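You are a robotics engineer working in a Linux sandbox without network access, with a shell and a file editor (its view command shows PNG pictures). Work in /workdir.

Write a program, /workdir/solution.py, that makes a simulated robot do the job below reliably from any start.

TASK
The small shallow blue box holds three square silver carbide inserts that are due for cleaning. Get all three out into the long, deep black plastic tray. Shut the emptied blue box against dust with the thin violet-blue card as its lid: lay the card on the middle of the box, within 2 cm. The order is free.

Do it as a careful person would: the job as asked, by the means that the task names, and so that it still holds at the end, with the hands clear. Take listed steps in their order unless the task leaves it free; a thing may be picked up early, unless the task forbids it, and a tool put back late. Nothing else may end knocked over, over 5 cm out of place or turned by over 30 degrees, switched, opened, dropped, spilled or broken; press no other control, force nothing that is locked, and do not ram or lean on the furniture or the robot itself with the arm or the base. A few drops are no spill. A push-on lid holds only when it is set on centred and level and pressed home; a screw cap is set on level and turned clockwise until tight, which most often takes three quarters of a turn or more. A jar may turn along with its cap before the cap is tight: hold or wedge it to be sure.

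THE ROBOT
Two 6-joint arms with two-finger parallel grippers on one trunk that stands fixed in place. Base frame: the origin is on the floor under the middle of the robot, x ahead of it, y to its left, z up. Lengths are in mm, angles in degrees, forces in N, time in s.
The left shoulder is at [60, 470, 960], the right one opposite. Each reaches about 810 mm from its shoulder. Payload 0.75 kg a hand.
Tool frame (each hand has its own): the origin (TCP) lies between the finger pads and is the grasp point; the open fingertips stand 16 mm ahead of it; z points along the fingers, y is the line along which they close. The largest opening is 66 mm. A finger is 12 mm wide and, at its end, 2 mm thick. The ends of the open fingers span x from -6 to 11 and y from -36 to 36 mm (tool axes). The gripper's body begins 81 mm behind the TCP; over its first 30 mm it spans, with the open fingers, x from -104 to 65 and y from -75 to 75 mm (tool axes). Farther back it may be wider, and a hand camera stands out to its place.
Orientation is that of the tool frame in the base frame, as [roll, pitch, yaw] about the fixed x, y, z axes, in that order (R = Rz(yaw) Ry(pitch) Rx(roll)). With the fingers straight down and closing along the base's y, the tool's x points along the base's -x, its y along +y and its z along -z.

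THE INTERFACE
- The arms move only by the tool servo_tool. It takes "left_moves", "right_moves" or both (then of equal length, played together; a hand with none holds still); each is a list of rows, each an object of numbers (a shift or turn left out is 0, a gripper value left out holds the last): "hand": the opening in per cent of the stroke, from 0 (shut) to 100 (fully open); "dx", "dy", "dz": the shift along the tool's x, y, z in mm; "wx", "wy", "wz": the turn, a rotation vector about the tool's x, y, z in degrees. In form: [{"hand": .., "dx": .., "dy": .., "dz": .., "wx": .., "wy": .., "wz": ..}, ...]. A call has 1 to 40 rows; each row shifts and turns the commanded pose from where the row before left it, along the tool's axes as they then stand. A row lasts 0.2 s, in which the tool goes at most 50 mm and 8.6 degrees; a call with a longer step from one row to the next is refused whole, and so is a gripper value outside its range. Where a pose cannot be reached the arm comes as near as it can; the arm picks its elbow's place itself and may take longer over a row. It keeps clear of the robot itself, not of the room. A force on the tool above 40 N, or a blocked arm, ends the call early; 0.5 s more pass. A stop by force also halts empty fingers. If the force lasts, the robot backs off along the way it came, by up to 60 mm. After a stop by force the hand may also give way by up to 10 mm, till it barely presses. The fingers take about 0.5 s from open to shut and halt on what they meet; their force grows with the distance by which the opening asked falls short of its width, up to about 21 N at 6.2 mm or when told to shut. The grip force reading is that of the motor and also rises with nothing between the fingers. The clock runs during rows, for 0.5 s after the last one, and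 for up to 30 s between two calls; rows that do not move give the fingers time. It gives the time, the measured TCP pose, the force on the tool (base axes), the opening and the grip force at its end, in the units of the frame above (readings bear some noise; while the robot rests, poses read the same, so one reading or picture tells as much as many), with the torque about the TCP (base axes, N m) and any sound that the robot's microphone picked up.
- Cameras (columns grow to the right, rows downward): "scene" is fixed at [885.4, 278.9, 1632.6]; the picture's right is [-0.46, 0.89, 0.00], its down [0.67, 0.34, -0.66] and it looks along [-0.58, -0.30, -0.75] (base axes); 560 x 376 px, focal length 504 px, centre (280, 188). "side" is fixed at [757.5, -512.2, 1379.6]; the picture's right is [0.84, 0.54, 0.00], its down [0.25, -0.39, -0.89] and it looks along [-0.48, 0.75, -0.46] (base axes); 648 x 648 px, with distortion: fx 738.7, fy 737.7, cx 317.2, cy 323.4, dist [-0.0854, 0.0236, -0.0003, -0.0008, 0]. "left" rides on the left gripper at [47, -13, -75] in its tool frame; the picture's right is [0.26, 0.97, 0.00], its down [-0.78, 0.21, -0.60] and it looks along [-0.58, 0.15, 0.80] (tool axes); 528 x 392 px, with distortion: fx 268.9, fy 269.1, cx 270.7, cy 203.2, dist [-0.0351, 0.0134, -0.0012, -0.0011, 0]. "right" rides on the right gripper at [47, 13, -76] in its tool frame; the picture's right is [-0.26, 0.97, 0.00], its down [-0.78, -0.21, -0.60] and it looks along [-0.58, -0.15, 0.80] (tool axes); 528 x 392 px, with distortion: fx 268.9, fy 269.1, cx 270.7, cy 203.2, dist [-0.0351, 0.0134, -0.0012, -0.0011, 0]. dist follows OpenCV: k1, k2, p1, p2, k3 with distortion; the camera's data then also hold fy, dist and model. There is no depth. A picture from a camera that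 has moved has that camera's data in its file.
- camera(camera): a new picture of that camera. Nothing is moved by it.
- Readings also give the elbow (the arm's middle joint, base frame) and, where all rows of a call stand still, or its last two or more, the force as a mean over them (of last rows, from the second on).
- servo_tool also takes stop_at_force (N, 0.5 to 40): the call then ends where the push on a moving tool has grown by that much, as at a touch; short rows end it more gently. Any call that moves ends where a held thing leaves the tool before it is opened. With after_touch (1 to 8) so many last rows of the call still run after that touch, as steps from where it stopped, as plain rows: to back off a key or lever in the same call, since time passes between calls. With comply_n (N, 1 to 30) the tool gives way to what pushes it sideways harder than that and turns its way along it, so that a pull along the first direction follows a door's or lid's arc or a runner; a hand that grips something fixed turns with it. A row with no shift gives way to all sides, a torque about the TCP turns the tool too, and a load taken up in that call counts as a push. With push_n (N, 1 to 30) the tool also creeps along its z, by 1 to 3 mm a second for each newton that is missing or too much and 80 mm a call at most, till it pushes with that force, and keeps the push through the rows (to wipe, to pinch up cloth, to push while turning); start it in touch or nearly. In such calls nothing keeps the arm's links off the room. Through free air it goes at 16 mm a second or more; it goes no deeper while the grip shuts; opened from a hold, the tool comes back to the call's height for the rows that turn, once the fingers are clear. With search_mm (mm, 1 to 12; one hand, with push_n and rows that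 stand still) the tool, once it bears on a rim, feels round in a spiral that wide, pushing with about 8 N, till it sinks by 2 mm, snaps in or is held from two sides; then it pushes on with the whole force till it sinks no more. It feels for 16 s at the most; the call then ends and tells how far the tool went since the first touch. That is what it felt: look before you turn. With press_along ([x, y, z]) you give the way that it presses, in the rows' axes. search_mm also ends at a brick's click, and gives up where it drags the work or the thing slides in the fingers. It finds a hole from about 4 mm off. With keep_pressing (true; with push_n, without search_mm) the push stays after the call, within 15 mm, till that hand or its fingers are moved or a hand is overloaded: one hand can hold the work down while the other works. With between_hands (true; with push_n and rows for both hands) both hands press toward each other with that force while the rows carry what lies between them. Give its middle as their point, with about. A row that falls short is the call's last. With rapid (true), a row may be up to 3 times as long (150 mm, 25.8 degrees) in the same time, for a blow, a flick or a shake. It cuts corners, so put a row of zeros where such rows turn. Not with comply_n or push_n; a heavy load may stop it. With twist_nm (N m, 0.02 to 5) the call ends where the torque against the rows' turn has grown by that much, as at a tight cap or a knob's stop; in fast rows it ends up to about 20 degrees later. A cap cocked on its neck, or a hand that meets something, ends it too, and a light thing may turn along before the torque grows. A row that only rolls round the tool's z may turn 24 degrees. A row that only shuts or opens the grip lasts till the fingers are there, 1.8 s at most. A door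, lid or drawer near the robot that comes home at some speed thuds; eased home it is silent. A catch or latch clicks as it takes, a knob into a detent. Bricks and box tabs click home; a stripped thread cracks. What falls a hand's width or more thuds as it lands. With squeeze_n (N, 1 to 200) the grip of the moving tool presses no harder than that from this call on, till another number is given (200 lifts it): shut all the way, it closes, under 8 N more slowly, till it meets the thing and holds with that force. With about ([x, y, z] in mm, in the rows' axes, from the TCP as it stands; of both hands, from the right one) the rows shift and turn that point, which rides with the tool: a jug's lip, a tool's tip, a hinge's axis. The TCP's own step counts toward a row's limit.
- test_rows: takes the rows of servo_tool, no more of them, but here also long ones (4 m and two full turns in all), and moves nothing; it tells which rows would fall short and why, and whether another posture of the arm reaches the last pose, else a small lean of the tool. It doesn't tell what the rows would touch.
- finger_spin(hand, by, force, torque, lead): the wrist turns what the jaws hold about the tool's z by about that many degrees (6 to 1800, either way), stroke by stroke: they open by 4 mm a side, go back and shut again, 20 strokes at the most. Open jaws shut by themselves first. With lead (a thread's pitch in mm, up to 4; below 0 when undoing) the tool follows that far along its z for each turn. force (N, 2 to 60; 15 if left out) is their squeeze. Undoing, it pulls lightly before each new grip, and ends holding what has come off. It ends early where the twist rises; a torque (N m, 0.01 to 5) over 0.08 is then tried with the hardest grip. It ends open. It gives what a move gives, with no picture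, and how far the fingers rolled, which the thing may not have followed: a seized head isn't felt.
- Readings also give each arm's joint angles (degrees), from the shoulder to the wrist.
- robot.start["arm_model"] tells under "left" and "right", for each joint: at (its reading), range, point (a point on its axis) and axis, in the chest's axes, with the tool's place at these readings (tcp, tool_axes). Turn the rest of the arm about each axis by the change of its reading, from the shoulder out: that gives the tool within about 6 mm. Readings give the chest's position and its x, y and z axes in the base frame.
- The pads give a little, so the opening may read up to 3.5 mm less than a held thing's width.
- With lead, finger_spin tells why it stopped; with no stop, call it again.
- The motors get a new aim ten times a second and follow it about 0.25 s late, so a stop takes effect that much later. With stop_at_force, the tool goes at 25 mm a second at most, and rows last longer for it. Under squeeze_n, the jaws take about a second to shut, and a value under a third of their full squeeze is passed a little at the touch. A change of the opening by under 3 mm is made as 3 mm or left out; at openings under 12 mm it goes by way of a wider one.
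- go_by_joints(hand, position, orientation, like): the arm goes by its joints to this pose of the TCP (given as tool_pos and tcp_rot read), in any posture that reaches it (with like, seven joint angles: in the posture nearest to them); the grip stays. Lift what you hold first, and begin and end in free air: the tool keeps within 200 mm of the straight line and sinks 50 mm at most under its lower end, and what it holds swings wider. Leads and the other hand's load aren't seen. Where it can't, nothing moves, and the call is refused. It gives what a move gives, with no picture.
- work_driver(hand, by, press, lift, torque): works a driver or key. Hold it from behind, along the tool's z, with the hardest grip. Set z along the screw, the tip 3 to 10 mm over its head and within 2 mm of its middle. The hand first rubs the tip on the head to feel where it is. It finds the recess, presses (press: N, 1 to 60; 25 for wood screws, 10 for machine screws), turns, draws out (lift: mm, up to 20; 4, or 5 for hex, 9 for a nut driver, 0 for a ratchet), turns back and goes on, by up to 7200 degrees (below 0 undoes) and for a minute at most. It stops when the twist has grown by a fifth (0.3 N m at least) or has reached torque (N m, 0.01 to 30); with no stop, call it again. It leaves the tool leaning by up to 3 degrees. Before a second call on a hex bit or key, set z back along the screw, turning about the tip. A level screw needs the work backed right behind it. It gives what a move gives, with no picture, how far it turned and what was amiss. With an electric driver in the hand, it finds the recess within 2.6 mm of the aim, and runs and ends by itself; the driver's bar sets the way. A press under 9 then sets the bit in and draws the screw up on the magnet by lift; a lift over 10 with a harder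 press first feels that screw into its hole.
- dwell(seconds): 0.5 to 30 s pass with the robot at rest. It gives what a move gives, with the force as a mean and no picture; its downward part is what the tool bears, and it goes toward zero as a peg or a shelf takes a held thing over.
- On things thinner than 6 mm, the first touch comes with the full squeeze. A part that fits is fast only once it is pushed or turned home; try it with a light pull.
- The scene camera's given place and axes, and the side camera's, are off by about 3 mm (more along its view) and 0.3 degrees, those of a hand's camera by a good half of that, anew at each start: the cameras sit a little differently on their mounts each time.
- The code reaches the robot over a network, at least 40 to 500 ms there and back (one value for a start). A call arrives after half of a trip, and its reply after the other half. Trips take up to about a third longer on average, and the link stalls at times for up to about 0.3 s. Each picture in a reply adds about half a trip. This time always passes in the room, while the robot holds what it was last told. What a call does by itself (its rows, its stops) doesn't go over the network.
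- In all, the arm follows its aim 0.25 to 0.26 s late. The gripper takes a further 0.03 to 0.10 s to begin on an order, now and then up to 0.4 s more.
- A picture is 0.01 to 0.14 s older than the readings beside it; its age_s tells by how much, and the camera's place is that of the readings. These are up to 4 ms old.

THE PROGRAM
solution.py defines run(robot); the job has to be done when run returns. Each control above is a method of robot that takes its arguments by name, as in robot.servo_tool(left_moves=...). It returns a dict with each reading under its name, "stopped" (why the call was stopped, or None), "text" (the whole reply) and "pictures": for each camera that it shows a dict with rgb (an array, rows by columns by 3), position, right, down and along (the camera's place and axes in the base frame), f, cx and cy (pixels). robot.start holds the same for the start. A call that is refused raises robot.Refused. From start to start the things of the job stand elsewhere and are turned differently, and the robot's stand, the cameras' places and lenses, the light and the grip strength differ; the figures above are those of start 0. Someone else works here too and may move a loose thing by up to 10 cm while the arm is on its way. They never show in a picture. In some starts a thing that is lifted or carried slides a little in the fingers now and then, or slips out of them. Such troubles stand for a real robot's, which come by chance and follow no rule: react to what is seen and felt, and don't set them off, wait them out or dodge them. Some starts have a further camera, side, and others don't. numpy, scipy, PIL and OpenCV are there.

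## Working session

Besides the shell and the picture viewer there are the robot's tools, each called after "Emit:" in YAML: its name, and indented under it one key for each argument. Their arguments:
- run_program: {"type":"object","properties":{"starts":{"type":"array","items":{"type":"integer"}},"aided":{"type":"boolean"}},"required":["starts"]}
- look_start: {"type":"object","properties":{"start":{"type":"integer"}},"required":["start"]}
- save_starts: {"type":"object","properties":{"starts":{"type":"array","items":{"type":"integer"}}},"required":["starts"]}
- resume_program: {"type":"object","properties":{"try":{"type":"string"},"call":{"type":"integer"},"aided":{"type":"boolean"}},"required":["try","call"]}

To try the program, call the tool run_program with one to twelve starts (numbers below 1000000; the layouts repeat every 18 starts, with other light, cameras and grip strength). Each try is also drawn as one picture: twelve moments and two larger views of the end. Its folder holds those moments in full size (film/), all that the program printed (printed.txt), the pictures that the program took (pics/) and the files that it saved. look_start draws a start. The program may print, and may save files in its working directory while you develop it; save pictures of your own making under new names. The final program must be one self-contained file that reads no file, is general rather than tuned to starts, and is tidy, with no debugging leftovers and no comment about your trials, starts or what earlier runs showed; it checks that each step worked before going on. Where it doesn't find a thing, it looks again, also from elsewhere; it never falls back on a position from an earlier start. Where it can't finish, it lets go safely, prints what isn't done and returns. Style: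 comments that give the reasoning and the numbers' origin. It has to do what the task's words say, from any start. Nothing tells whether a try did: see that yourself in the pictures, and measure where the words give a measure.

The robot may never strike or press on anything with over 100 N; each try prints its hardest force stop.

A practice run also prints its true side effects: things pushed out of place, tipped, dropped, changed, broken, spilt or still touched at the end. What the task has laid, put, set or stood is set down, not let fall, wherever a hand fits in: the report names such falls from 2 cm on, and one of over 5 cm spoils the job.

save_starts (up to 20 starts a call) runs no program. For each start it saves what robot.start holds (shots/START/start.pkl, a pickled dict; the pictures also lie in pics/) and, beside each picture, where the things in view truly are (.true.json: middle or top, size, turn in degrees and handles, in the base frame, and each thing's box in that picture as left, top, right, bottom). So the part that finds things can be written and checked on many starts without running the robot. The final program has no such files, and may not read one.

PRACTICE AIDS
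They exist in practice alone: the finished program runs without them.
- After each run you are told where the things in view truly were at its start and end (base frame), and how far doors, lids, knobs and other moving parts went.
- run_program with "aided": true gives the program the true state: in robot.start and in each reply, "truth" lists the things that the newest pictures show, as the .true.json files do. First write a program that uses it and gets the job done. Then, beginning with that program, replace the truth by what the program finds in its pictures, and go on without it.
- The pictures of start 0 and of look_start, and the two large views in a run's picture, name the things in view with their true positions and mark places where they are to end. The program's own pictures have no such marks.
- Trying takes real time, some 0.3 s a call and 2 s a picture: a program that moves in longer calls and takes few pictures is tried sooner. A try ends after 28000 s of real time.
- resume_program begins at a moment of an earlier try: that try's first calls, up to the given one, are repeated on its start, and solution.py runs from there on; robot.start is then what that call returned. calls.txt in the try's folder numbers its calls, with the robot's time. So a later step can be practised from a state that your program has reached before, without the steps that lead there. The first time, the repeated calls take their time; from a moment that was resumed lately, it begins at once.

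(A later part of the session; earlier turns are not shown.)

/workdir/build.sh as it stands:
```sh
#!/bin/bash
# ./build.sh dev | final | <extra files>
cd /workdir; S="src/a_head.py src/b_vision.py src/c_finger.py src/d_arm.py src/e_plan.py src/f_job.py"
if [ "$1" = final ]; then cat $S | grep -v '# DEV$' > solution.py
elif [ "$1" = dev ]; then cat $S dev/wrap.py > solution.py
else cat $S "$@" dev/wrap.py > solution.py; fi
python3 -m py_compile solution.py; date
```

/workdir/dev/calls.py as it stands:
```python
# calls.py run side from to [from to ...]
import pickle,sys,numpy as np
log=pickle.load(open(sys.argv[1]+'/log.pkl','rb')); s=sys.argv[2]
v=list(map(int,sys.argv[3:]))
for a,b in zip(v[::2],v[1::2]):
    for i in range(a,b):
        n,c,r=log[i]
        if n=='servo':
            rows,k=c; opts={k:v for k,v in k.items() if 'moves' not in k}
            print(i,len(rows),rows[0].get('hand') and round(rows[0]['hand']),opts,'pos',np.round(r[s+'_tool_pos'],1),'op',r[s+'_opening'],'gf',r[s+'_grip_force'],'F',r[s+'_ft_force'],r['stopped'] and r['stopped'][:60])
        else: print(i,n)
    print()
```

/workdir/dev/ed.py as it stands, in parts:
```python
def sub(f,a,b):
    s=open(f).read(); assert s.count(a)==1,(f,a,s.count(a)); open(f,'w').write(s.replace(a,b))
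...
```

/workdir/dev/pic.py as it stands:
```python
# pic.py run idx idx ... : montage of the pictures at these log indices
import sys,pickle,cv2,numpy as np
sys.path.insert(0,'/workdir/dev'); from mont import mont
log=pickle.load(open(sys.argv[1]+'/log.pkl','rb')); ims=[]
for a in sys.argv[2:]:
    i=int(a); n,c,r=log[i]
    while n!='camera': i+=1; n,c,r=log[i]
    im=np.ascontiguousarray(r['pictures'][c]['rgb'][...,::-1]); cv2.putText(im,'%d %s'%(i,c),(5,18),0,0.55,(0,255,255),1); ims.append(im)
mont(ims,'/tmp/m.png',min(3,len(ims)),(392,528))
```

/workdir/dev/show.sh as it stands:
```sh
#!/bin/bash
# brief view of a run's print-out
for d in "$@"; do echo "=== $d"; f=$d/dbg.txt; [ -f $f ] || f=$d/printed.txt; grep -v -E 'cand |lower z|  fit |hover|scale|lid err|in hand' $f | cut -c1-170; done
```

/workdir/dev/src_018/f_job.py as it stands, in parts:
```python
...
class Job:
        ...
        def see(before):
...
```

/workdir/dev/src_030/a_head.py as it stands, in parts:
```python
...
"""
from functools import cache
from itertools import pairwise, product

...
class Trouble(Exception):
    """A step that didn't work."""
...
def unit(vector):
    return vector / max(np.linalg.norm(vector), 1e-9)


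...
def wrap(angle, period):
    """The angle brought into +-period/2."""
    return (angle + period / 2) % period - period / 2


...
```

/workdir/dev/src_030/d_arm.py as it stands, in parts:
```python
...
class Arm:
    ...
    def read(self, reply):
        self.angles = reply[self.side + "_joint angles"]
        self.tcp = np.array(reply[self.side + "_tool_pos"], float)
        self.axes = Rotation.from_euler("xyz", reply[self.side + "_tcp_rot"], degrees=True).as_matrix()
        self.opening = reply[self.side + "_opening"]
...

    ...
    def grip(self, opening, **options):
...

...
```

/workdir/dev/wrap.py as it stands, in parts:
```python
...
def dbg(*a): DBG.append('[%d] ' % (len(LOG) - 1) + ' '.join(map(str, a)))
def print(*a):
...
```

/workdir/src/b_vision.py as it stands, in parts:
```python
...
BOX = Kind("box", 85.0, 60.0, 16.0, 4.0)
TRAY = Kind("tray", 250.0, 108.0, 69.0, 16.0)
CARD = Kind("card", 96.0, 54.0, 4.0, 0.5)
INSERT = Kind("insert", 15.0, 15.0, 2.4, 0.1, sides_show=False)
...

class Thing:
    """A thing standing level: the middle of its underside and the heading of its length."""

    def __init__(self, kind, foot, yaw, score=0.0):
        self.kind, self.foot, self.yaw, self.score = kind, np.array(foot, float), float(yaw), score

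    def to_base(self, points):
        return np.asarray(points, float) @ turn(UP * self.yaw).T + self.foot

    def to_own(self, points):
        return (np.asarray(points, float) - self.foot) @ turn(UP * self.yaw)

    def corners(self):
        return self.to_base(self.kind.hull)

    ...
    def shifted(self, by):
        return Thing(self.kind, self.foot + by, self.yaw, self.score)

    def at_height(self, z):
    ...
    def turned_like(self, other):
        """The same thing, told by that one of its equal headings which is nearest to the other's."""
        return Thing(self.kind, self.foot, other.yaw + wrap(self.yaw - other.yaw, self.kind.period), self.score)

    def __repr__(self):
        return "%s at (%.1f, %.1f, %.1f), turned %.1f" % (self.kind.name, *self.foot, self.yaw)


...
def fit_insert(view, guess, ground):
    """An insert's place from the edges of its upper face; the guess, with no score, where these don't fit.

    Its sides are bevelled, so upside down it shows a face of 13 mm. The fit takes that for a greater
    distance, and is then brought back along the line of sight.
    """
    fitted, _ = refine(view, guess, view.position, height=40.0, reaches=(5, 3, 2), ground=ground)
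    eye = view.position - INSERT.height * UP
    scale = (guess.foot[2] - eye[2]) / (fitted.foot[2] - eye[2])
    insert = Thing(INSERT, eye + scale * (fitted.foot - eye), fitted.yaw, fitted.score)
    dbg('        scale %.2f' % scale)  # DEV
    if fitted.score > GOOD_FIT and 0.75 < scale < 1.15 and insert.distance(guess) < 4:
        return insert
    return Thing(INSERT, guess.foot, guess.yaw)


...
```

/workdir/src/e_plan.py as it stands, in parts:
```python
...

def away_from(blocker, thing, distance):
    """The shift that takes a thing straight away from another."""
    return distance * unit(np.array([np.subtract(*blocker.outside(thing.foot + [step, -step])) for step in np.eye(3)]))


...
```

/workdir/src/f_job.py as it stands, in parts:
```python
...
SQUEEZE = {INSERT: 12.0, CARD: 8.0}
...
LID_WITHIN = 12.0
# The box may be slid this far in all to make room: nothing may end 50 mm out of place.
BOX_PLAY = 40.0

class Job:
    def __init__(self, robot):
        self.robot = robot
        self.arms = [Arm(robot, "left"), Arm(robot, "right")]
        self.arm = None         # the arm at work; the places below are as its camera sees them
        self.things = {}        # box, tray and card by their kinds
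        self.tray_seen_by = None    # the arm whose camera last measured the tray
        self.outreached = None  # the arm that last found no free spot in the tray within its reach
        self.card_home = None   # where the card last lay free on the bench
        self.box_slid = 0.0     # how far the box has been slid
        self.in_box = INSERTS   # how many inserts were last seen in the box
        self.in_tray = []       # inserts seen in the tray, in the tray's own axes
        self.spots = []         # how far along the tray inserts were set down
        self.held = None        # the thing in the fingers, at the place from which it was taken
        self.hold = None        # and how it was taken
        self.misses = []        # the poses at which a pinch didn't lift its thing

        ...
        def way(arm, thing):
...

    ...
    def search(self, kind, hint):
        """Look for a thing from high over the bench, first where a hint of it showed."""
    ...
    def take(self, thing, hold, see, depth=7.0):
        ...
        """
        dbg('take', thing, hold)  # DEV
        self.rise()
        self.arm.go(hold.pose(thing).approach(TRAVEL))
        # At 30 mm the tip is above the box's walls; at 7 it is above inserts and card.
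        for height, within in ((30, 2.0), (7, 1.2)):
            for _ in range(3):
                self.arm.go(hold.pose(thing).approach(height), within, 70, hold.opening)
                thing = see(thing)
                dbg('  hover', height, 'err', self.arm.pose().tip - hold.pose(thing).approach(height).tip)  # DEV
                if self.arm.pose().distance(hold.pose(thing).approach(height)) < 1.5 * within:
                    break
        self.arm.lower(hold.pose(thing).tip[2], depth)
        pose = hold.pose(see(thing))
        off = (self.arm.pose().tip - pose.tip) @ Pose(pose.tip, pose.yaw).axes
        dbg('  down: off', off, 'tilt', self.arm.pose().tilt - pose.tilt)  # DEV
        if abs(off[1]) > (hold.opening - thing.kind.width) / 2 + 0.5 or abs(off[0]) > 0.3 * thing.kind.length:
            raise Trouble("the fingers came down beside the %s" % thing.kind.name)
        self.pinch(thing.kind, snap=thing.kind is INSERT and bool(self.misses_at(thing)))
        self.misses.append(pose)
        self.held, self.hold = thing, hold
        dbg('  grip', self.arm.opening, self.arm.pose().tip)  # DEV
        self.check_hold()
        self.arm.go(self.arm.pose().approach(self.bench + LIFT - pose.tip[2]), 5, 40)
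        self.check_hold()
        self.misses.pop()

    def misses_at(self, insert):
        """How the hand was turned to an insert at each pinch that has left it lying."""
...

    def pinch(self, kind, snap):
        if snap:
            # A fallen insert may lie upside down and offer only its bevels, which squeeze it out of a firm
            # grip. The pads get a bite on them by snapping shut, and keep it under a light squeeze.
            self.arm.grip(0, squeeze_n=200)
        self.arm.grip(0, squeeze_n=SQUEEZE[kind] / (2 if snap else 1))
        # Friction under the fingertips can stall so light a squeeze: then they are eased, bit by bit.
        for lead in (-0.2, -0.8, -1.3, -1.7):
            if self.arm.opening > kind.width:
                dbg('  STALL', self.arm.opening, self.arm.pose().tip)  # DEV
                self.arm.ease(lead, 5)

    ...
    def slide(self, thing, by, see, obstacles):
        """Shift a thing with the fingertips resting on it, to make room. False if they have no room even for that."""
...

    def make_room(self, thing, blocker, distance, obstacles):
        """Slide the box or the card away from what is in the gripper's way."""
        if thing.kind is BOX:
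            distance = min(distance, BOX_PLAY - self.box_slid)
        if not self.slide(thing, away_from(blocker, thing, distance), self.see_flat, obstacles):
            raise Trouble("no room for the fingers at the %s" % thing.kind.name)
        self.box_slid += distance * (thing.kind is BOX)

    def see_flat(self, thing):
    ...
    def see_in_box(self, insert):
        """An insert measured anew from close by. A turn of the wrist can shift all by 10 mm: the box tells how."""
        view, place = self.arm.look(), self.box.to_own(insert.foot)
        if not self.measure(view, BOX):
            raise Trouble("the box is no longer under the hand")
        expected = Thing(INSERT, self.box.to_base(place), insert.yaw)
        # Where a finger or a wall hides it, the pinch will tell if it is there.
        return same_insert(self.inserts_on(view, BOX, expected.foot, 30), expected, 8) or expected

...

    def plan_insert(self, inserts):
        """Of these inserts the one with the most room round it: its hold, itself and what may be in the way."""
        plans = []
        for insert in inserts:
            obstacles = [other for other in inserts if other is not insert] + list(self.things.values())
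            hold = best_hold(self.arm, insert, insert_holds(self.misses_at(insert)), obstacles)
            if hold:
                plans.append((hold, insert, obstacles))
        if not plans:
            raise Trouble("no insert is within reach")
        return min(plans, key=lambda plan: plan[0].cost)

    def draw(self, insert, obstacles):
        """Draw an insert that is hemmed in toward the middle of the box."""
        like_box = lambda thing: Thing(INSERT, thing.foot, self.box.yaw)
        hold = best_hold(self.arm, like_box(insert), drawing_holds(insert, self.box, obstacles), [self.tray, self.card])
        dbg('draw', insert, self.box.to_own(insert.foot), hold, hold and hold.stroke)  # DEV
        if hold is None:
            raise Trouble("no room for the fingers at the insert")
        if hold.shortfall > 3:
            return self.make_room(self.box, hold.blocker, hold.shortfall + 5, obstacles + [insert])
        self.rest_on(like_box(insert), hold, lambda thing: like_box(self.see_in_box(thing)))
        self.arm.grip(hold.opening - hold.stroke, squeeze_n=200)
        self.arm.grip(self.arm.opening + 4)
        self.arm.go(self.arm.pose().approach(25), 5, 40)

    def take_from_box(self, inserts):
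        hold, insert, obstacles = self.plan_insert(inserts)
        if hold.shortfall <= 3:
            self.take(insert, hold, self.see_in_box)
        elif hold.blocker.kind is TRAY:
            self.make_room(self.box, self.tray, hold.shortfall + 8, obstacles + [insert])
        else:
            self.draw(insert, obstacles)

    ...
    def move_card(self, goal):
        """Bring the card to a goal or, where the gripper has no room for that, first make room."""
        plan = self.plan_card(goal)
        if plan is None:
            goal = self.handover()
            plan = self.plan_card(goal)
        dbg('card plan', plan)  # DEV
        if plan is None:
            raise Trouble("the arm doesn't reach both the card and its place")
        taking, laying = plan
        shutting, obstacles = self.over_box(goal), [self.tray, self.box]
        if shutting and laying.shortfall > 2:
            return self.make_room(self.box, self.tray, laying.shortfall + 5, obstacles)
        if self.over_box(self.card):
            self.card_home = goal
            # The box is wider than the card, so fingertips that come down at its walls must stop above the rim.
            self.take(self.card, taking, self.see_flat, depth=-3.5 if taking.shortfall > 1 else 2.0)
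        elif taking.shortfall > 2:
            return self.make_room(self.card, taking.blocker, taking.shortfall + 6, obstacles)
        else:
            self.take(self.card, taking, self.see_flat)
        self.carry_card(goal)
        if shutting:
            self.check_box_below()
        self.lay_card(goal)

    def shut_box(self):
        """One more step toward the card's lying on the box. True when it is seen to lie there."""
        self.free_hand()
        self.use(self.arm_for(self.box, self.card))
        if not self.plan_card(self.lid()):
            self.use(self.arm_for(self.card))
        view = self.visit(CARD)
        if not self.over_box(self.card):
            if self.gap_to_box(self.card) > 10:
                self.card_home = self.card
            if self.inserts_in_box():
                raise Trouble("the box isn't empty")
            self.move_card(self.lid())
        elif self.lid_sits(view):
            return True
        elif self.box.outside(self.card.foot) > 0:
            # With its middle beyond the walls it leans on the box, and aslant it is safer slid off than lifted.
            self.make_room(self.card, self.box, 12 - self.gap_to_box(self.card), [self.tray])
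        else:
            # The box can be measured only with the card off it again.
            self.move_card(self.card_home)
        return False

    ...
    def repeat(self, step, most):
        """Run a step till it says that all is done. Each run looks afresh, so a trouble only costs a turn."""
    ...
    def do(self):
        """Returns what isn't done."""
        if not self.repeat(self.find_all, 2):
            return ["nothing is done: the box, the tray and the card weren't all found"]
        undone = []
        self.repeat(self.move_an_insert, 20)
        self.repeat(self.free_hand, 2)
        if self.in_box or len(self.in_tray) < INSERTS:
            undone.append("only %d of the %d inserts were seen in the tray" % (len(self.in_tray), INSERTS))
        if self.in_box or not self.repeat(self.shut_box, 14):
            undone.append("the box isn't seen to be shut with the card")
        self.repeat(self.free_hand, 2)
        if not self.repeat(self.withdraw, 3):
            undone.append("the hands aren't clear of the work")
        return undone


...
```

```bash
cd /workdir && cat > dev/pinches.py <<'E'
# pinches.py runs... : each insert pinch: snap?, scale of the last fits, result
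import sys,re,pickle,os,numpy as np
for d in sys.argv[1:]:
    if not os.path.exists(d+'/dbg.txt') or not os.path.exists(d+'/log.pkl'): continue
    lines=open(d+'/dbg.txt').read().splitlines(); log=None
    for i,l in enumerate(lines):
        m=re.match(r'\[(\d+)\] take insert at \(([-\d.]+), ([-\d.]+), ([-\d.]+)\)',l)
        if not m: continue
        p=np.array(list(map(float,m.groups()[1:]))); scales=[]; last=None; res=None; down=''
        for l2 in lines[i+1:]:
            if ' take ' in l2: break
            s=re.search(r'scale ([\d.]+)',l2)
            if s: last=float(s.group(1))
            c=re.search(r'cand insert at \(([-\d.]+), ([-\d.]+).*\] (-?\d+) ([\d.]+)$',l2)
            if c and np.hypot(float(c.group(1))-p[0],float(c.group(2))-p[1])<10 and float(c.group(4))>0.6: scales.append(last)
            if 'down:' in l2: down=l2.split('off')[1]
            g=re.match(r'\[(\d+)\]   grip ([\d.]+)',l2)
            if g: res=(int(g.group(1)),float(g.group(2))); break
        if res is None: continue
        if log is None: log=pickle.load(open(d+'/log.pkl','rb'))
        sq=[log[k][1][1].get('squeeze_n') for k in range(res[0]-5,res[0]+1) if log[k][0]=='servo']
        snap=200 in sq
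        nxt=log[res[0]+1]; after=nxt[2].get('stopped') if nxt[0]=='servo' else None
        if snap or res[1]<10 or (scales and np.median(scales)<0.93):
            print(d[5:],res[0],'SNAP' if snap else 'soft','z%.0f'%p[2],scales[-4:],'grip',res[1],'lost' if after else '',re.search(r'turn \S+ lean \S+',l).group(0),down)
E
python3 dev/pinches.py runs/02[4-9]_* runs/03[0-2]_*
```

```text
024_start18 75 SNAP z880 [0.93, 0.91, 0.91] grip 13.9  turn 270 lean 35  [-0.3 -0.7 -0. ] tilt [-0.1  0.5  0. ]
025_start23 55 SNAP z885 [1.03, 1.03, 1.03] grip 2.2  turn 270 lean 15  [-0.4  1.  -1. ] tilt [0.1 0.4 0. ]
025_start23 79 SNAP z885 [1.03, 1.03, 1.03] grip 2.2  turn 270 lean 15  [-0.3  1.1 -0.9] tilt [0.3 0.4 0. ]
025_start23 101 SNAP z885 [1.04, 1.03, 1.03] grip 2.2  turn 270 lean 15  [-1.2  0.6 -1. ] tilt [0.1 0.3 0. ]
025_start23 125 SNAP z885 [1.03, 1.03, 1.04] grip 14.0  turn 270 lean 25  [ 0.9 -0.2 -1.2] tilt [-0.2 -0.1  0. ]
025_start23 151 SNAP z885 [1.04, 1.03, 1.03] grip 14.3  turn 180 lean 20  [ 0.3 -0.  -1. ] tilt [-0.2  0.1  0. ]
025_start23 188 SNAP z885 [1.05, 1.04, 1.05] grip 14.0  turn 180 lean -20  [ 1.6  0.1 -1.1] tilt [0.9 0.4 0. ]
025_start34 54 SNAP z882 [1.03, 1.03, 1.03] grip 14.2 lost turn 270 lean -15  [ 1.2  0.9 -0.5] tilt [-0.7  0.4  0. ]
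025_start34 81 SNAP z882 [1.04, 1.03, 1.04] grip 14.2  turn 90 lean -20  [-0.8 -1.4 -0.8] tilt [-1.3  0.4  0. ]
025_start34 116 SNAP z882 [1.02, 1.02, 1.02] grip 14.2  turn 270 lean -20  [ 0.2 -0.4  0. ] tilt [-0.3 -0.2  0. ]
026_start23 61 SNAP z885 [1.04, 1.04, 1.04] grip 0.0  turn 180 lean 10  [ 0.8  0.5 -2.4] tilt [ 0.4 -0.2  0. ]
026_start23 84 SNAP z885 [1.04, 1.04, 1.04] grip 14.3  turn 180 lean 10  [-0.3  0.4 -0.9] tilt [0.3 0.6 0. ]
027_start23 32 SNAP z885 [1.04, 1.03, 1.03] grip 14.0  turn 270 lean 15  [ 0.2 -0.2 -0.9] tilt [0.  0.5 0. ]
027_start23 71 SNAP z885 [1.04, 1.03, 1.04] grip 14.3  turn 270 lean 20  [-1.2  0.3 -1.2] tilt [-0.1  0.4  0. ]
027_start23 120 SNAP z884 [1.03, 1.03, 1.03, 1.03] grip 3.0 lost turn 180 lean 15  [-0.9  0.  -0.9] tilt [0.2 0.6 0. ]
027_start23 147 SNAP z885 [1.05, 1.05, 1.05] grip 14.0  turn 180 lean -20  [-0.4  0.4 -1. ] tilt [0.5 0.4 0. ]
027_start23 171 SNAP z885 [1.04, 1.04, 1.04] grip 14.3  turn 270 lean 15  [ 0.7 -0.2 -1.3] tilt [0.  0.2 0. ]
030_start27 149 soft z880 [0.92, 0.91, 0.92, 0.92] grip 14.1 lost turn 90 lean -5  [ 1.   0.4 -1.2] tilt [0.3 0.1 0. ]
030_start27 259 SNAP z879 [0.91, 0.9, 0.91] grip 13.8  turn 180 lean 0  [ 0.4  1.6 -1.2] tilt [ 0.4  0.2 -0. ]
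030_start30 85 soft z885 [] grip 0.0  turn 90 lean 0  [-0.8  1.4 -0.8] tilt [-0.   0.6  0. ]
031_start27 134 soft z877 [0.92, 0.92] grip 13.8  turn 90 lean -25  [-0.3  0.3 -5.3] tilt [ 2.5 -0.6  0. ]
032_start32 107 soft z884 [0.88, 0.88] grip 13.8  turn 180 lean -10  [-0.8  1.2 -0.9] tilt [0.5 0.3 0. ]
032_start44 99 soft z885 [0.89, 0.88, 0.88] grip 14.0  turn 90 lean 0  [-1.6 -1.3 -0.7] tilt [-0.4  0.3  0. ]
032_start44 135 SNAP z885 [1.03, 1.02, 1.02] grip 14.0  turn 90 lean 5  [ 0.1 -1.6 -0.3] tilt [-0.3  0.7 -0. ]
032_start44 162 soft z886 [0.88, 0.88, 0.88, 0.88] grip 13.8  turn 180 lean 10  [ 0.1 -0.5 -0.8] tilt [-0.5  0.1  0. ]
032_start53 109 SNAP z884 [1.05, 1.04, 1.04] grip 0.0  turn 90 lean 15  [ 0.4  0.3 -1.1] tilt [-0.7  0.3 -0. ]
032_start53 194 SNAP z885 [1.04, 1.03, 1.03, 1.04] grip 0.0  turn 90 lean 15  [-1.9 -1.2 -1. ] tilt [ 0.3  0.5 -0. ]
032_start53 230 SNAP z885 [] grip 0.0  turn 90 lean -10  [ 0.8  0.5 -1.2] tilt [-0.1  0.3  0. ]
```

```bash
cd /workdir && python3 dev/pic.py runs/032_start53 203 209 215 220 228 237 && python3 dev/calls.py runs/032_start53 right 203 222
```

```text
203 camera
204 15 None {} pos [356.1   8.9 990.6] op 66.0 gf 0.1 F [-13.0, -25.3, -8.4] None
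205 7 30 {} pos [368.2  10.1 928. ] op 37.8 gf 0.0 F [-6.7, -11.5, -0.5] None
206 3 30 {} pos [365.2  11.1 929. ] op 19.8 gf 0.0 F [2.7, 2.2, -6.9] None
207 3 30 {} pos [365.4  11.2 930. ] op 19.8 gf 0.1 F [1.8, 2.8, -7.1] None
208 3 30 {} pos [365.7  10.7 930.9] op 19.8 gf 0.2 F [2.4, 4.3, -6.0] None
209 camera
210 3 30 {} pos [367.8  10.9 928.2] op 19.8 gf 0.1 F [-14.1, -23.5, -4.3] None
211 3 30 {} pos [369.1  10.5 927.9] op 19.8 gf 0.0 F [-11.5, -19.7, -4.5] None
212 3 30 {} pos [369.   10.7 928.1] op 19.8 gf 0.1 F [-7.3, -14.3, -2.2] None
213 3 30 {} pos [368.8  10.  927.9] op 19.8 gf 0.0 F [-7.2, -10.3, 0.4] None
214 3 30 {} pos [369.3  10.  927.9] op 19.8 gf 0.1 F [-6.8, -9.5, 0.3] None
215 camera
216 4 30 {} pos [373.6  12.2 903.6] op 19.8 gf 0.1 F [4.1, 6.8, 6.3] None
217 3 30 {} pos [373.   10.8 903.8] op 19.8 gf 0.1 F [5.2, 8.4, -6.5] None
218 3 30 {} pos [374.1  11.8 906. ] op 19.8 gf 0.1 F [-0.4, -1.7, -6.1] None
219 3 30 {} pos [373.6  12.9 906.3] op 19.8 gf 0.1 F [11.1, 18.5, -0.3] None
220 camera
221 3 None {} pos [373.4  14.1 902.7] op 20.1 gf 0.2 F [-3.7, -5.0, 8.4] None
```

View /tmp/m.png

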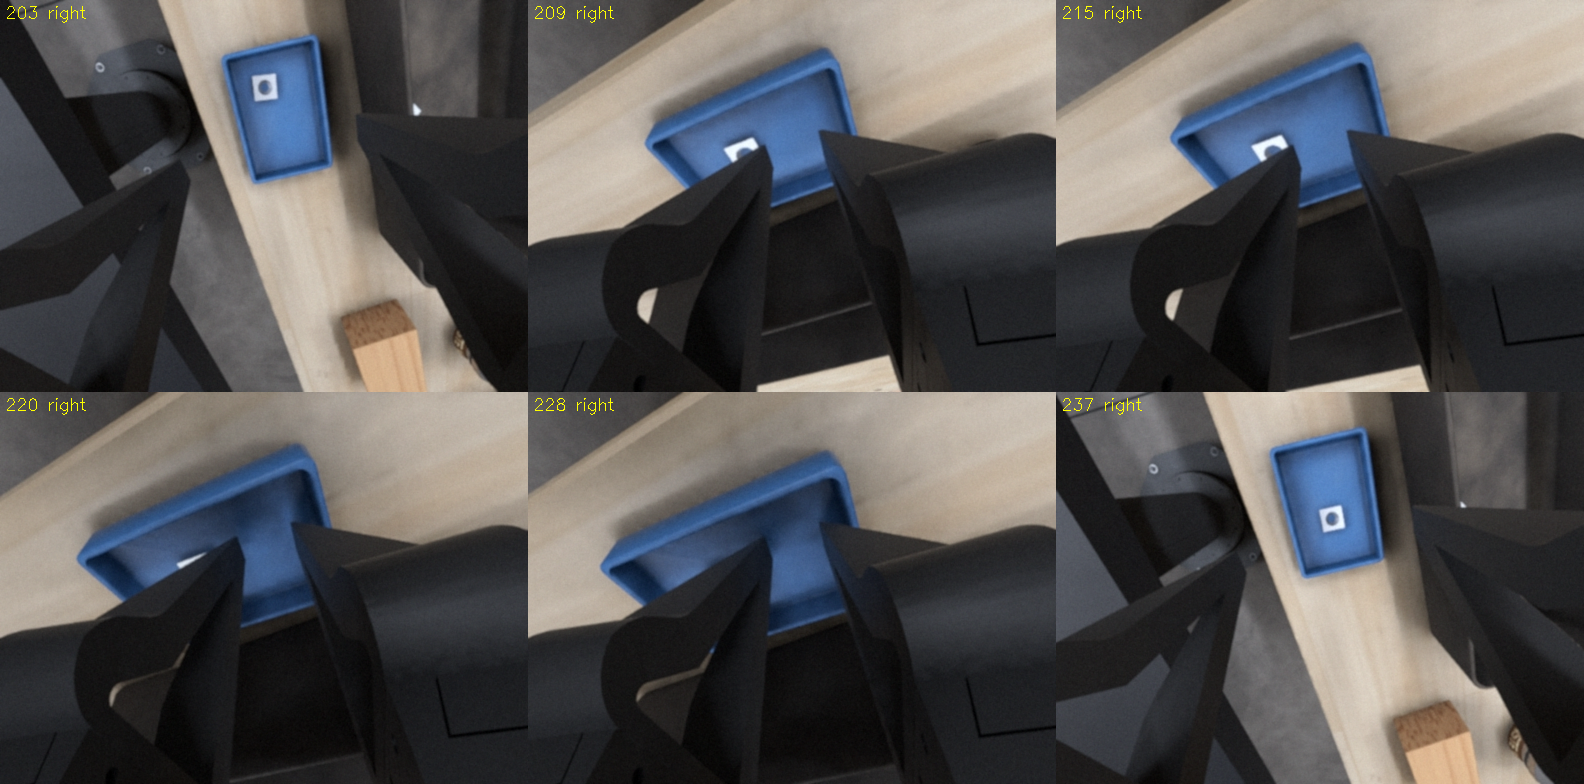

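```bash
cd /workdir && cp -r src dev/src_032 && cat dev/ed.py && python3 - <<'E'
import sys; sys.path.insert(0,'dev')
from ed import *
sub(H,'''from functools import cache
''','''from dataclasses import dataclass, replace
from functools import cache
''')
sub(V,'''class Thing:
    """A thing standing level: the middle of its underside and the heading of its length."""

    def __init__(self, kind, foot, yaw, score=0.0):
        self.kind, self.foot, self.yaw, self.score = kind, np.array(foot, float), float(yaw), score

''','''@dataclass(eq=False)
class Thing:
    """A thing standing level."""

    kind: Kind
    foot: np.ndarray        # the middle of its underside
    yaw: float              # the heading of its length
    score: float = 0.0      # how well it fits the picture that it was found in
    flipped: bool = False   # whether it lies upside down

''')
sub(V,'''        return Thing(self.kind, self.foot + by, self.yaw, self.score)
''','''        return replace(self, foot=self.foot + by)
''')
sub(V,'''        return Thing(self.kind, self.foot, other.yaw + wrap(self.yaw - other.yaw, self.kind.period), self.score)

    def __repr__(self):
        return "%s at (%.1f, %.1f, %.1f), turned %.1f" % (self.kind.name, *self.foot, self.yaw)
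''','''        return replace(self, yaw=other.yaw + wrap(self.yaw - other.yaw, self.kind.period))

    def __repr__(self):  # DEV
        return "%s at (%.1f, %.1f, %.1f), turned %.1f" % (self.kind.name, *self.foot, self.yaw) + ' FLIPPED' * bool(self.flipped)  # DEV
''')
sub(V,'''    insert = Thing(INSERT, eye + scale * (fitted.foot - eye), fitted.yaw, fitted.score)
''','''    insert = replace(fitted, foot=eye + scale * (fitted.foot - eye), flipped=scale < 0.96)
''')
sub(P,'''def away_from(blocker, thing, distance):
    """The shift that takes a thing straight away from another."""
    return distance * unit(''','''def away_from(blocker, thing):
    """The direction that takes a thing straight away from another."""
    return unit(''')
sub(J,'''# The box may be slid this far in all to make room: nothing may end 50 mm out of place.
BOX_PLAY = 40.0''','''# The box may be slid this far from where it stood, to make room: nothing may end 50 mm out of place,
# and the rest is for the measuring error and for what the fingers drag it sideways.
BOX_PLAY = 35.0''')
sub(J,'''        self.box_slid = 0.0     # how far the box has been slid
''','''        self.box_home = None    # where the box stood at first
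''')
sub(J,'''        self.pinch(thing.kind, snap=thing.kind is INSERT and bool(self.misses_at(thing)))
''','''        self.pinch(thing)
''')
sub(J,'''        pose = hold.pose(see(thing))
        off =''','''        thing = see(thing)
        pose = hold.pose(thing)
        off =''')
sub(J,'''    def pinch(self, kind, snap):
        if snap:
            # A fallen insert may lie upside down and offer only its bevels, which squeeze it out of a firm
            # grip. The pads get a bite on them by snapping shut, and keep it under a light squeeze.
            self.arm.grip(0, squeeze_n=200)
        self.arm.grip(0, squeeze_n=SQUEEZE[kind] / (2 if snap else 1))
        # Friction under the fingertips can stall so light a squeeze: then they are eased, bit by bit.
        for lead in (-0.2, -0.8, -1.3, -1.7):
            if self.arm.opening > kind.width:''','''    def pinch(self, thing):
        # An insert that has fallen upside down offers only its bevels, which may squeeze it out of a steady
        # grip. After such a miss the pads snap shut to get a bite on them, and keep it under a light squeeze.
        snap = thing.flipped and len(self.misses_at(thing)) % 2 == 1
        if snap:
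            self.arm.grip(0, squeeze_n=200)
        self.arm.grip(0, squeeze_n=SQUEEZE[thing.kind] / (2 if snap else 1))
        # Friction under the fingertips can stall so light a squeeze: then they are eased, bit by bit.
        for lead in (-0.2, -0.8, -1.3, -1.7):
            if self.arm.opening > thing.kind.width:''')
sub(J,'''    def make_room(self, thing, blocker, distance, obstacles):
        """Slide the box or the card away from what is in the gripper's way."""
        if thing.kind is BOX:
            distance = min(distance, BOX_PLAY - self.box_slid)
        if not self.slide(thing, away_from(blocker, thing, distance), self.see_flat, obstacles):
            raise Trouble("no room for the fingers at the %s" % thing.kind.name)
        self.box_slid += distance * (thing.kind is BOX)
''','''    def box_play(self, blocker):
        """How much farther the box may be slid away from a thing; 0 if the arm's friction would eat that up."""
        left = BOX_PLAY - (self.box.foot - self.box_home.foot) @ away_from(blocker, self.box)
        return left if left > 5 else 0.0

    def make_room(self, thing, blocker, distance, obstacles):
        """Slide the box or the card away from what is in the gripper's way."""
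        if thing.kind is BOX:
            distance = min(distance, self.box_play(blocker))
        if not self.slide(thing, distance * away_from(blocker, thing), self.see_flat, obstacles):
            raise Trouble("no room for the fingers at the %s" % thing.kind.name)
''')
sub(J,'''        expected = Thing(INSERT, self.box.to_base(place), insert.yaw)
''','''        expected = replace(insert, foot=self.box.to_base(place))
''')
sub(J,'''    def plan_insert(self, inserts):
        """Of these inserts the one with the most room round it: its hold, itself and what may be in the way."""
        plans = []
        for insert in inserts:
            obstacles = [other for other in inserts if other is not insert] + list(self.things.values())
''','''    def plan_insert(self, inserts, kinds=(BOX, TRAY, CARD)):
        """Of these inserts the one with the most room round it: its hold, itself and what may be in the way."""
        plans = []
        for insert in inserts:
            obstacles = [other for other in inserts if other is not insert] + [self.things[kind] for kind in kinds]
''')
sub(J,'''        if hold.shortfall > 3:
            return self.make_room(self.box, hold.blocker, hold.shortfall + 5, obstacles + [insert])
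''','''        if hold.shortfall > 3:
            return self.make_room(self.box, hold.blocker, hold.shortfall + 5, obstacles + [insert])
''')
sub(J,'''        elif hold.blocker.kind is TRAY:
            self.make_room(self.box, self.tray, hold.shortfall + 8, obstacles + [insert])
''','''        elif self.box_play(self.tray) and self.plan_insert(inserts, [BOX])[0].shortfall <= 3:
            # Only the tray is in the way.
            self.make_room(self.box, self.tray, hold.shortfall + 8, obstacles + [insert])
''')
sub(J,'''        if shutting and laying.shortfall > 2:
''','''        # Where the box may go no farther, the finger may brush the tray: that shifts it by millimetres only.
        if shutting and laying.shortfall > 2 and self.box_play(self.tray):
''')
sub(J,'''        self.card_home = self.card
        return True
''','''        self.box_home, self.card_home = self.box, self.card
        return True
''')
sub(J,'self.repeat(self.move_an_insert, 20)','self.repeat(self.move_an_insert, 30)')
sub(J,'self.repeat(self.shut_box, 14)','self.repeat(self.shut_box, 20)')
E
grep -n "Thing(" src/*.py | grep -v "^src/b_vision.py.*class" | cut -c1-190
```

```text
def sub(f,a,b):
    s=open(f).read(); assert s.count(a)==1,(f,a,s.count(a)); open(f,'w').write(s.replace(a,b))
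H,V,C,A,P,J=['/workdir/src/'+n+'.py' for n in 'a_head b_vision c_finger d_arm e_plan f_job'.split()]
src/b_vision.py:179:    distance = Thing(kind, np.zeros(3), yaw).outside(grid)
src/b_vision.py:215:        return Thing(kind, grid[row, column], yaw, score)
src/b_vision.py:293:        return (Thing(thing.kind, x[:3], x[3]).to_base(own) - pivot) @ turn([x[4], x[5], 0]) + pivot
src/b_vision.py:300:        own = Thing(thing.kind, x[:3], x[3]).to_own((points - pivot) @ turn([x[4], x[5], 0]).T + pivot)
src/b_vision.py:311:        return Thing(thing.kind, x[:3], x[3], share), turn([x[4], x[5], 0])
src/b_vision.py:312:    return Thing(thing.kind, thing.foot, thing.yaw), np.eye(3)
src/b_vision.py:328:    return Thing(INSERT, guess.foot, guess.yaw)
src/b_vision.py:358:        return Thing(INSERT, grid[row, column], yaw, score)
src/b_vision.py:391:    starts = [Thing(TRAY, near.to_base([0, side, 0]), guess.yaw + swing)
src/d_arm.py:317:            return Thing(thing.kind, thing.foot, thing.yaw)
src/e_plan.py:136:    insert, place, lengths = Thing(INSERT, insert.foot, box.yaw), box.to_own(insert.foot), np.arange(8, 33, 4)
src/f_job.py:104:            thing = locate(views, Thing(kind, BENCH, 0), BENCH_REACH)
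src/f_job.py:123:                thing = locate([self.look_from(point, 180)], Thing(kind, point, 0), 200)
src/f_job.py:393:        like_box = lambda thing: Thing(INSERT, thing.foot, self.box.yaw)
src/f_job.py:455:            view.hide(Thing(INSERT, self.arm.pose().tip, self.arm.pose().yaw).corners(), 12)
src/f_job.py:512:        return Thing(CARD, self.box.foot + BOX.height * UP, self.box.yaw)
src/f_job.py:517:        return Thing(CARD, self.box.to_base([side * ((BOX.length + CARD.length) / 2 + 15), 0, 0]), self.box.yaw)
src/f_job.py:539:        guess = Thing(CARD, np.zeros(3), now.yaw)
src/f_job.py:561:            self.things[CARD] = Thing(CARD, np.r_[pose.tip[:2], self.bench], pose.yaw)
```

```bash
cd /workdir && ./build.sh dev && python3 -c "import solution"
```

```text
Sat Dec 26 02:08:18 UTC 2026
```

Emit:
run_program:
  starts: [53,71]

```text
start 53: the program ran to its end; ended at 345 s after 227 calls; force stops 0; side effects: none; picture: runs/033_start53/film.png
truly, at the start (base frame, mm): carbide insert middle [390.0, -44.0, 885.0], turned -90.0 degrees; green wet grinder trough middle [490.0, -13.0, 914.0], turned -178.0 degrees; carbide insert middle [395.0, -5.0, 885.0], turned -90.0 degrees; carbide insert middle [390.0, -20.0, 885.0], turned -90.0 degrees; diamond hone card middle [515.0, 198.0, 882.0], turned -90.0 degrees; insert tray middle [390.0, -20.0, 888.0], turned -90.0 degrees; beech blank middle [424.0, -280.0, 900.0], turned -85.0 degrees; wax tin lid middle [554.0, -300.0, 916.0], turned -90.0 degrees; wax tin middle [554.0, -300.0, 899.0], turned -90.0 degrees; polishing block middle [634.0, 90.0, 896.0], turned -5.0 degrees; sanding block middle [634.0, -200.0, 895.0], turned -5.0 degrees
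truly, at the end (base frame, mm): carbide insert middle [511.0, -76.0, 885.0], turned -89.0 degrees; green wet grinder trough middle [504.0, -37.0, 914.0], turned -178.0 degrees; carbide insert middle [516.0, -47.0, 885.0], turned -90.0 degrees; carbide insert middle [512.0, -104.0, 885.0], turned -89.0 degrees; diamond hone card middle [382.0, -20.0, 898.0], turned -90.0 degrees; insert tray middle [382.0, -21.0, 888.0], turned -90.0 degrees; beech blank middle [424.0, -280.0, 900.0], turned -85.0 degrees; wax tin lid middle [554.0, -300.0, 916.0], turned -90.0 degrees; wax tin middle [554.0, -300.0, 899.0], turned -90.0 degrees; worn carbide insert middle [629.0, 420.0, 954.0], turned -108.0 degrees; insert screw middle [629.0, 420.0, 951.0], turned -90.0 degrees; helical cutterhead middle [629.0, 430.0, 923.0], turned -90.0 degrees; wooden mallet middle [544.0, -460.0, 910.0], turned 2.0 degrees
[139] Trying again: a move didn't finish: stopped in row 12 (left hand): the held thing left the tool; the commanded
[227] The inserts lie in the tray and the card lies on the box.

start 71: the program ran to its end; ended at 301 s after 177 calls; force stops 0; side effects: none; picture: runs/033_start71/film.png
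truly, at the start (base frame, mm): carbide insert middle [390.0, -44.0, 885.0], turned -90.0 degrees; green wet grinder trough middle [490.0, -13.0, 914.0], turned -178.0 degrees; carbide insert middle [395.0, -5.0, 885.0], turned -90.0 degrees; carbide insert middle [390.0, -20.0, 885.0], turned -90.0 degrees; diamond hone card middle [515.0, 198.0, 882.0], turned -90.0 degrees; insert tray middle [390.0, -20.0, 888.0], turned -90.0 degrees; beech blank middle [424.0, -280.0, 900.0], turned -85.0 degrees; wax tin lid middle [554.0, -300.0, 916.0], turned -90.0 degrees; wax tin middle [554.0, -300.0, 899.0], turned -90.0 degrees; polishing block middle [634.0, 90.0, 896.0], turned -5.0 degrees; sanding block middle [634.0, -200.0, 895.0], turned -5.0 degrees
truly, at the end (base frame, mm): carbide insert middle [499.0, -84.0, 885.0], turned -89.0 degrees; green wet grinder trough middle [489.0, -12.0, 914.0], turned -179.0 degrees; carbide insert middle [493.0, -18.0, 885.0], turned -178.0 degrees; carbide insert middle [500.0, -53.0, 885.0], turned 92.0 degrees; diamond hone card middle [375.0, -23.0, 898.0], turned -91.0 degrees; insert tray middle [376.0, -24.0, 888.0], turned -90.0 degrees; beech blank middle [424.0, -280.0, 900.0], turned -85.0 degrees; wax tin lid middle [554.0, -300.0, 916.0], turned -90.0 degrees; wax tin middle [554.0, -300.0, 899.0], turned -90.0 degrees; worn carbide insert middle [629.0, 420.0, 954.0], turned -108.0 degrees; helical cutterhead middle [629.0, 430.0, 923.0], turned -90.0 degrees; wooden mallet middle [544.0, -460.0, 910.0], turned 2.0 degrees; cutterhead cradle middle [629.0, 420.0, 903.0], turned -90.0 degrees
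[177] The inserts lie in the tray and the card lies on the box.
```

```bash
cd /workdir && dev/show.sh runs/033_start53 | grep -v "in tray" | cut -c1-150 | head -70
```

```text
=== runs/033_start53
[4] survey tray at (489.6, -10.8, 880.0), turned -88.5 0.9
[4] survey box at (392.0, -14.0, 880.0), turned -88.5 0.65
[4] survey card at (514.8, 203.4, 880.0), turned -88.5 0.61
[8]     tray tray at (507.7, -35.3, 880.4), turned -87.2 0.98 wrong 0.00
[10] take insert at (387.8, -16.2, 885.0), turned 0.0 hold(op 23 turn 90 lean 5 roll 0 shift [-1.3  0. ] up 0 cost 0.8 short 0.0 None)
[24]   down: off [-0.9 -1.  -0.9] tilt [-0.4  0.3 -0. ]
[25]   grip 14.4 [388.4 -18.8 885.5]
[27] drop hold(op 22 turn 180 lean 10 roll -7 shift [-70.   8.] up 0 cost 1.8 short 0.0 None) [ 519.1 -104.9  882.6]
[30]     tray tray at (506.1, -36.7, 880.0), turned -87.0 0.97 wrong 0.00
[42]     tray tray at (507.5, -35.7, 880.0), turned -87.8 0.93 wrong 0.04
[44] take insert at (386.8, -40.7, 884.5), turned 0.1 hold(op 23 turn 90 lean 5 roll 0 shift [0.7 0. ] up 0 cost 0.1 short 0.0 None)
[55]   down: off [-0.3  0.1 -0. ] tilt [-0.8  0.3 -0. ]
[56]   grip 14.1 [387.3 -40.5 885.4]
[58] drop hold(op 22 turn 180 lean 15 roll -7 shift [-35.   8.] up 0 cost 2.0 short 0.0 None) [516.8 -70.4 882.6]
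[61]     tray tray at (505.7, -38.4, 880.8), turned -87.9 0.95 wrong 0.00
[74]     tray tray at (507.8, -37.8, 880.8), turned -88.0 0.99 wrong 0.09
[76] take insert at (388.5, -1.5, 885.5), turned -0.0 hold(op 20 turn 90 lean 10 roll 0 shift [1.4 0. ] up 0 cost 1.2 short 0.0 None)
[89]   down: off [-0.2 -1.1 -0.4] tilt [-0.3  0.1 -0. ]
[90]   grip 14.1 [387.4   0.7 886.7]
[92] drop hold(op 22 turn 180 lean 10 roll -14 shift [-5.  11.2] up 0 cost 3.5 short 0.0 None) [519.2 -42.5 884.3]
[95]     tray tray at (505.2, -38.2, 881.3), turned -88.1 1.00 wrong 0.03
[108]     tray tray at (505.1, -38.9, 881.3), turned -88.1 0.99 wrong 0.11
[112]     tray tray at (505.8, -32.7, 881.5), turned -88.2 0.95 wrong 0.13
[120]     tray tray at (504.7, -36.0, 879.9), turned -87.7 0.94 wrong 0.05
[122] card plan (hold(op 64 turn 0 lean 15 roll 0 shift [1.5 0. ] up 0 cost 0.9 short 0.0 None), hold(op 61 turn 0 lean 15 roll 0 shift [1.5 0. ] up 0
[122] take card at (514.6, 197.6, 879.2), turned -89.3 hold(op 64 turn 0 lean 15 roll 0 shift [1.5 0. ] up 0 cost 0.9 short 0.0 None)
[134]   down: off [ 0.8  0.9 -1.2] tilt [0.1 0.6 0. ]
[135]   grip 53.7 [515.3 195.8 882.5]
[136] route [array([390.3, 135.4, 910.7]), array([383.8, -21.5, 910.7])] hold(op 61 turn 0 lean 15 roll 0 shift [1.5 0. ] up 0 cost 1.0 short 0.0 None
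[138]    STOPPED 138 stopped in row 12 (left hand): the held thing left the tool; the commanded pose is now the measured one
[139] Trying again: a move didn't finish: stopped in row 12 (left hand): the held thing left the tool; the commanded pose is now the measured one
[148] survey tray at (504.0, -32.4, 880.0), turned -88.5 0.84
[148] survey card at (387.0, 18.0, 880.0), turned -80.0 0.73
[150]     at box card at (386.3, 5.9, 897.3), turned -89.4 0.63/0.96 [2.2 0.3 0. ]
[150] lid card at (386.3, 5.9, 897.3), turned -89.4 box at (381.8, -22.0, 879.7), turned -90.7 0.12
[150] card plan (hold(op 64 turn 0 lean 5 roll 0 shift [-29.5   0. ] up 0 cost 2.6 short 0.6 tray), hold(op 61 turn 0 lean 5 roll 0 shift [-29.5   0. 
[150] take card at (386.3, 5.9, 897.3), turned -89.4 hold(op 64 turn 0 lean 5 roll 0 shift [-29.5   0. ] up 0 cost 2.6 short 0.6 tray)
[154]     at box card at (387.5, 6.3, 897.3), turned -89.2 0.66/1.00 [ 0.7 -0.1  0. ]
[160]     at box card at (387.8, 6.7, 896.6), turned -89.0 0.66/1.00 [ 0.4 -0.1  0. ]
[162]     at box card at (387.7, 7.3, 896.4), turned -89.0 0.67/0.98 [ 0.9 -0.7  0. ]
[162]   down: off [0.7 0.9 4.2] tilt [1.  0.5 0. ]
[163]   grip 53.4 [386.4  35.6 891.4]
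[164] route [array([389.7, 161.9, 910.7]), array([514.3, 227.1, 910.7])] hold(op 61 turn 0 lean 5 roll 0 shift [-29.5   0. ] up 0 cost 0.3 short 0.0 N
[185]     tray tray at (504.1, -39.2, 879.8), turned -87.6 0.98 wrong 0.06
[187] card plan (hold(op 64 turn 0 lean 15 roll 0 shift [1.5 0. ] up 0 cost 0.9 short 0.0 None), hold(op 61 turn 0 lean 15 roll 0 shift [1.5 0. ] up 0
[187] take card at (513.4, 196.9, 879.1), turned -89.9 hold(op 64 turn 0 lean 15 roll 0 shift [1.5 0. ] up 0 cost 0.9 short 0.0 None)
[200]   down: off [ 1.1 -0.2 -1.4] tilt [-0.1  1.   0. ]
[201]   STALL 55.5 [518.  194.6 882.3]
[202]   STALL 55.2 [518.1 194.6 882.4]
[203]   grip 53.4 [518.2 194.7 882.4]
[204] route [array([376. , 120.1, 910.9]), array([384.1, -21.5, 910.9])] hold(op 61 turn 0 lean 15 roll 0 shift [1.5 0. ] up 0 cost 1.0 short 0.0 None
[209]     box below box at (384.1, -14.0, 879.9), turned -90.7 0.04
[226]     at box card at (379.0, -17.0, 899.0), turned -89.7 0.91/0.99 [-1.7  0.1  0. ]
[226] lid card at (379.0, -17.0, 899.0), turned -89.7 box at (380.1, -24.0, 879.9), turned -92.2 -0.01
[227] The inserts lie in the tray and the card lies on the box.
```

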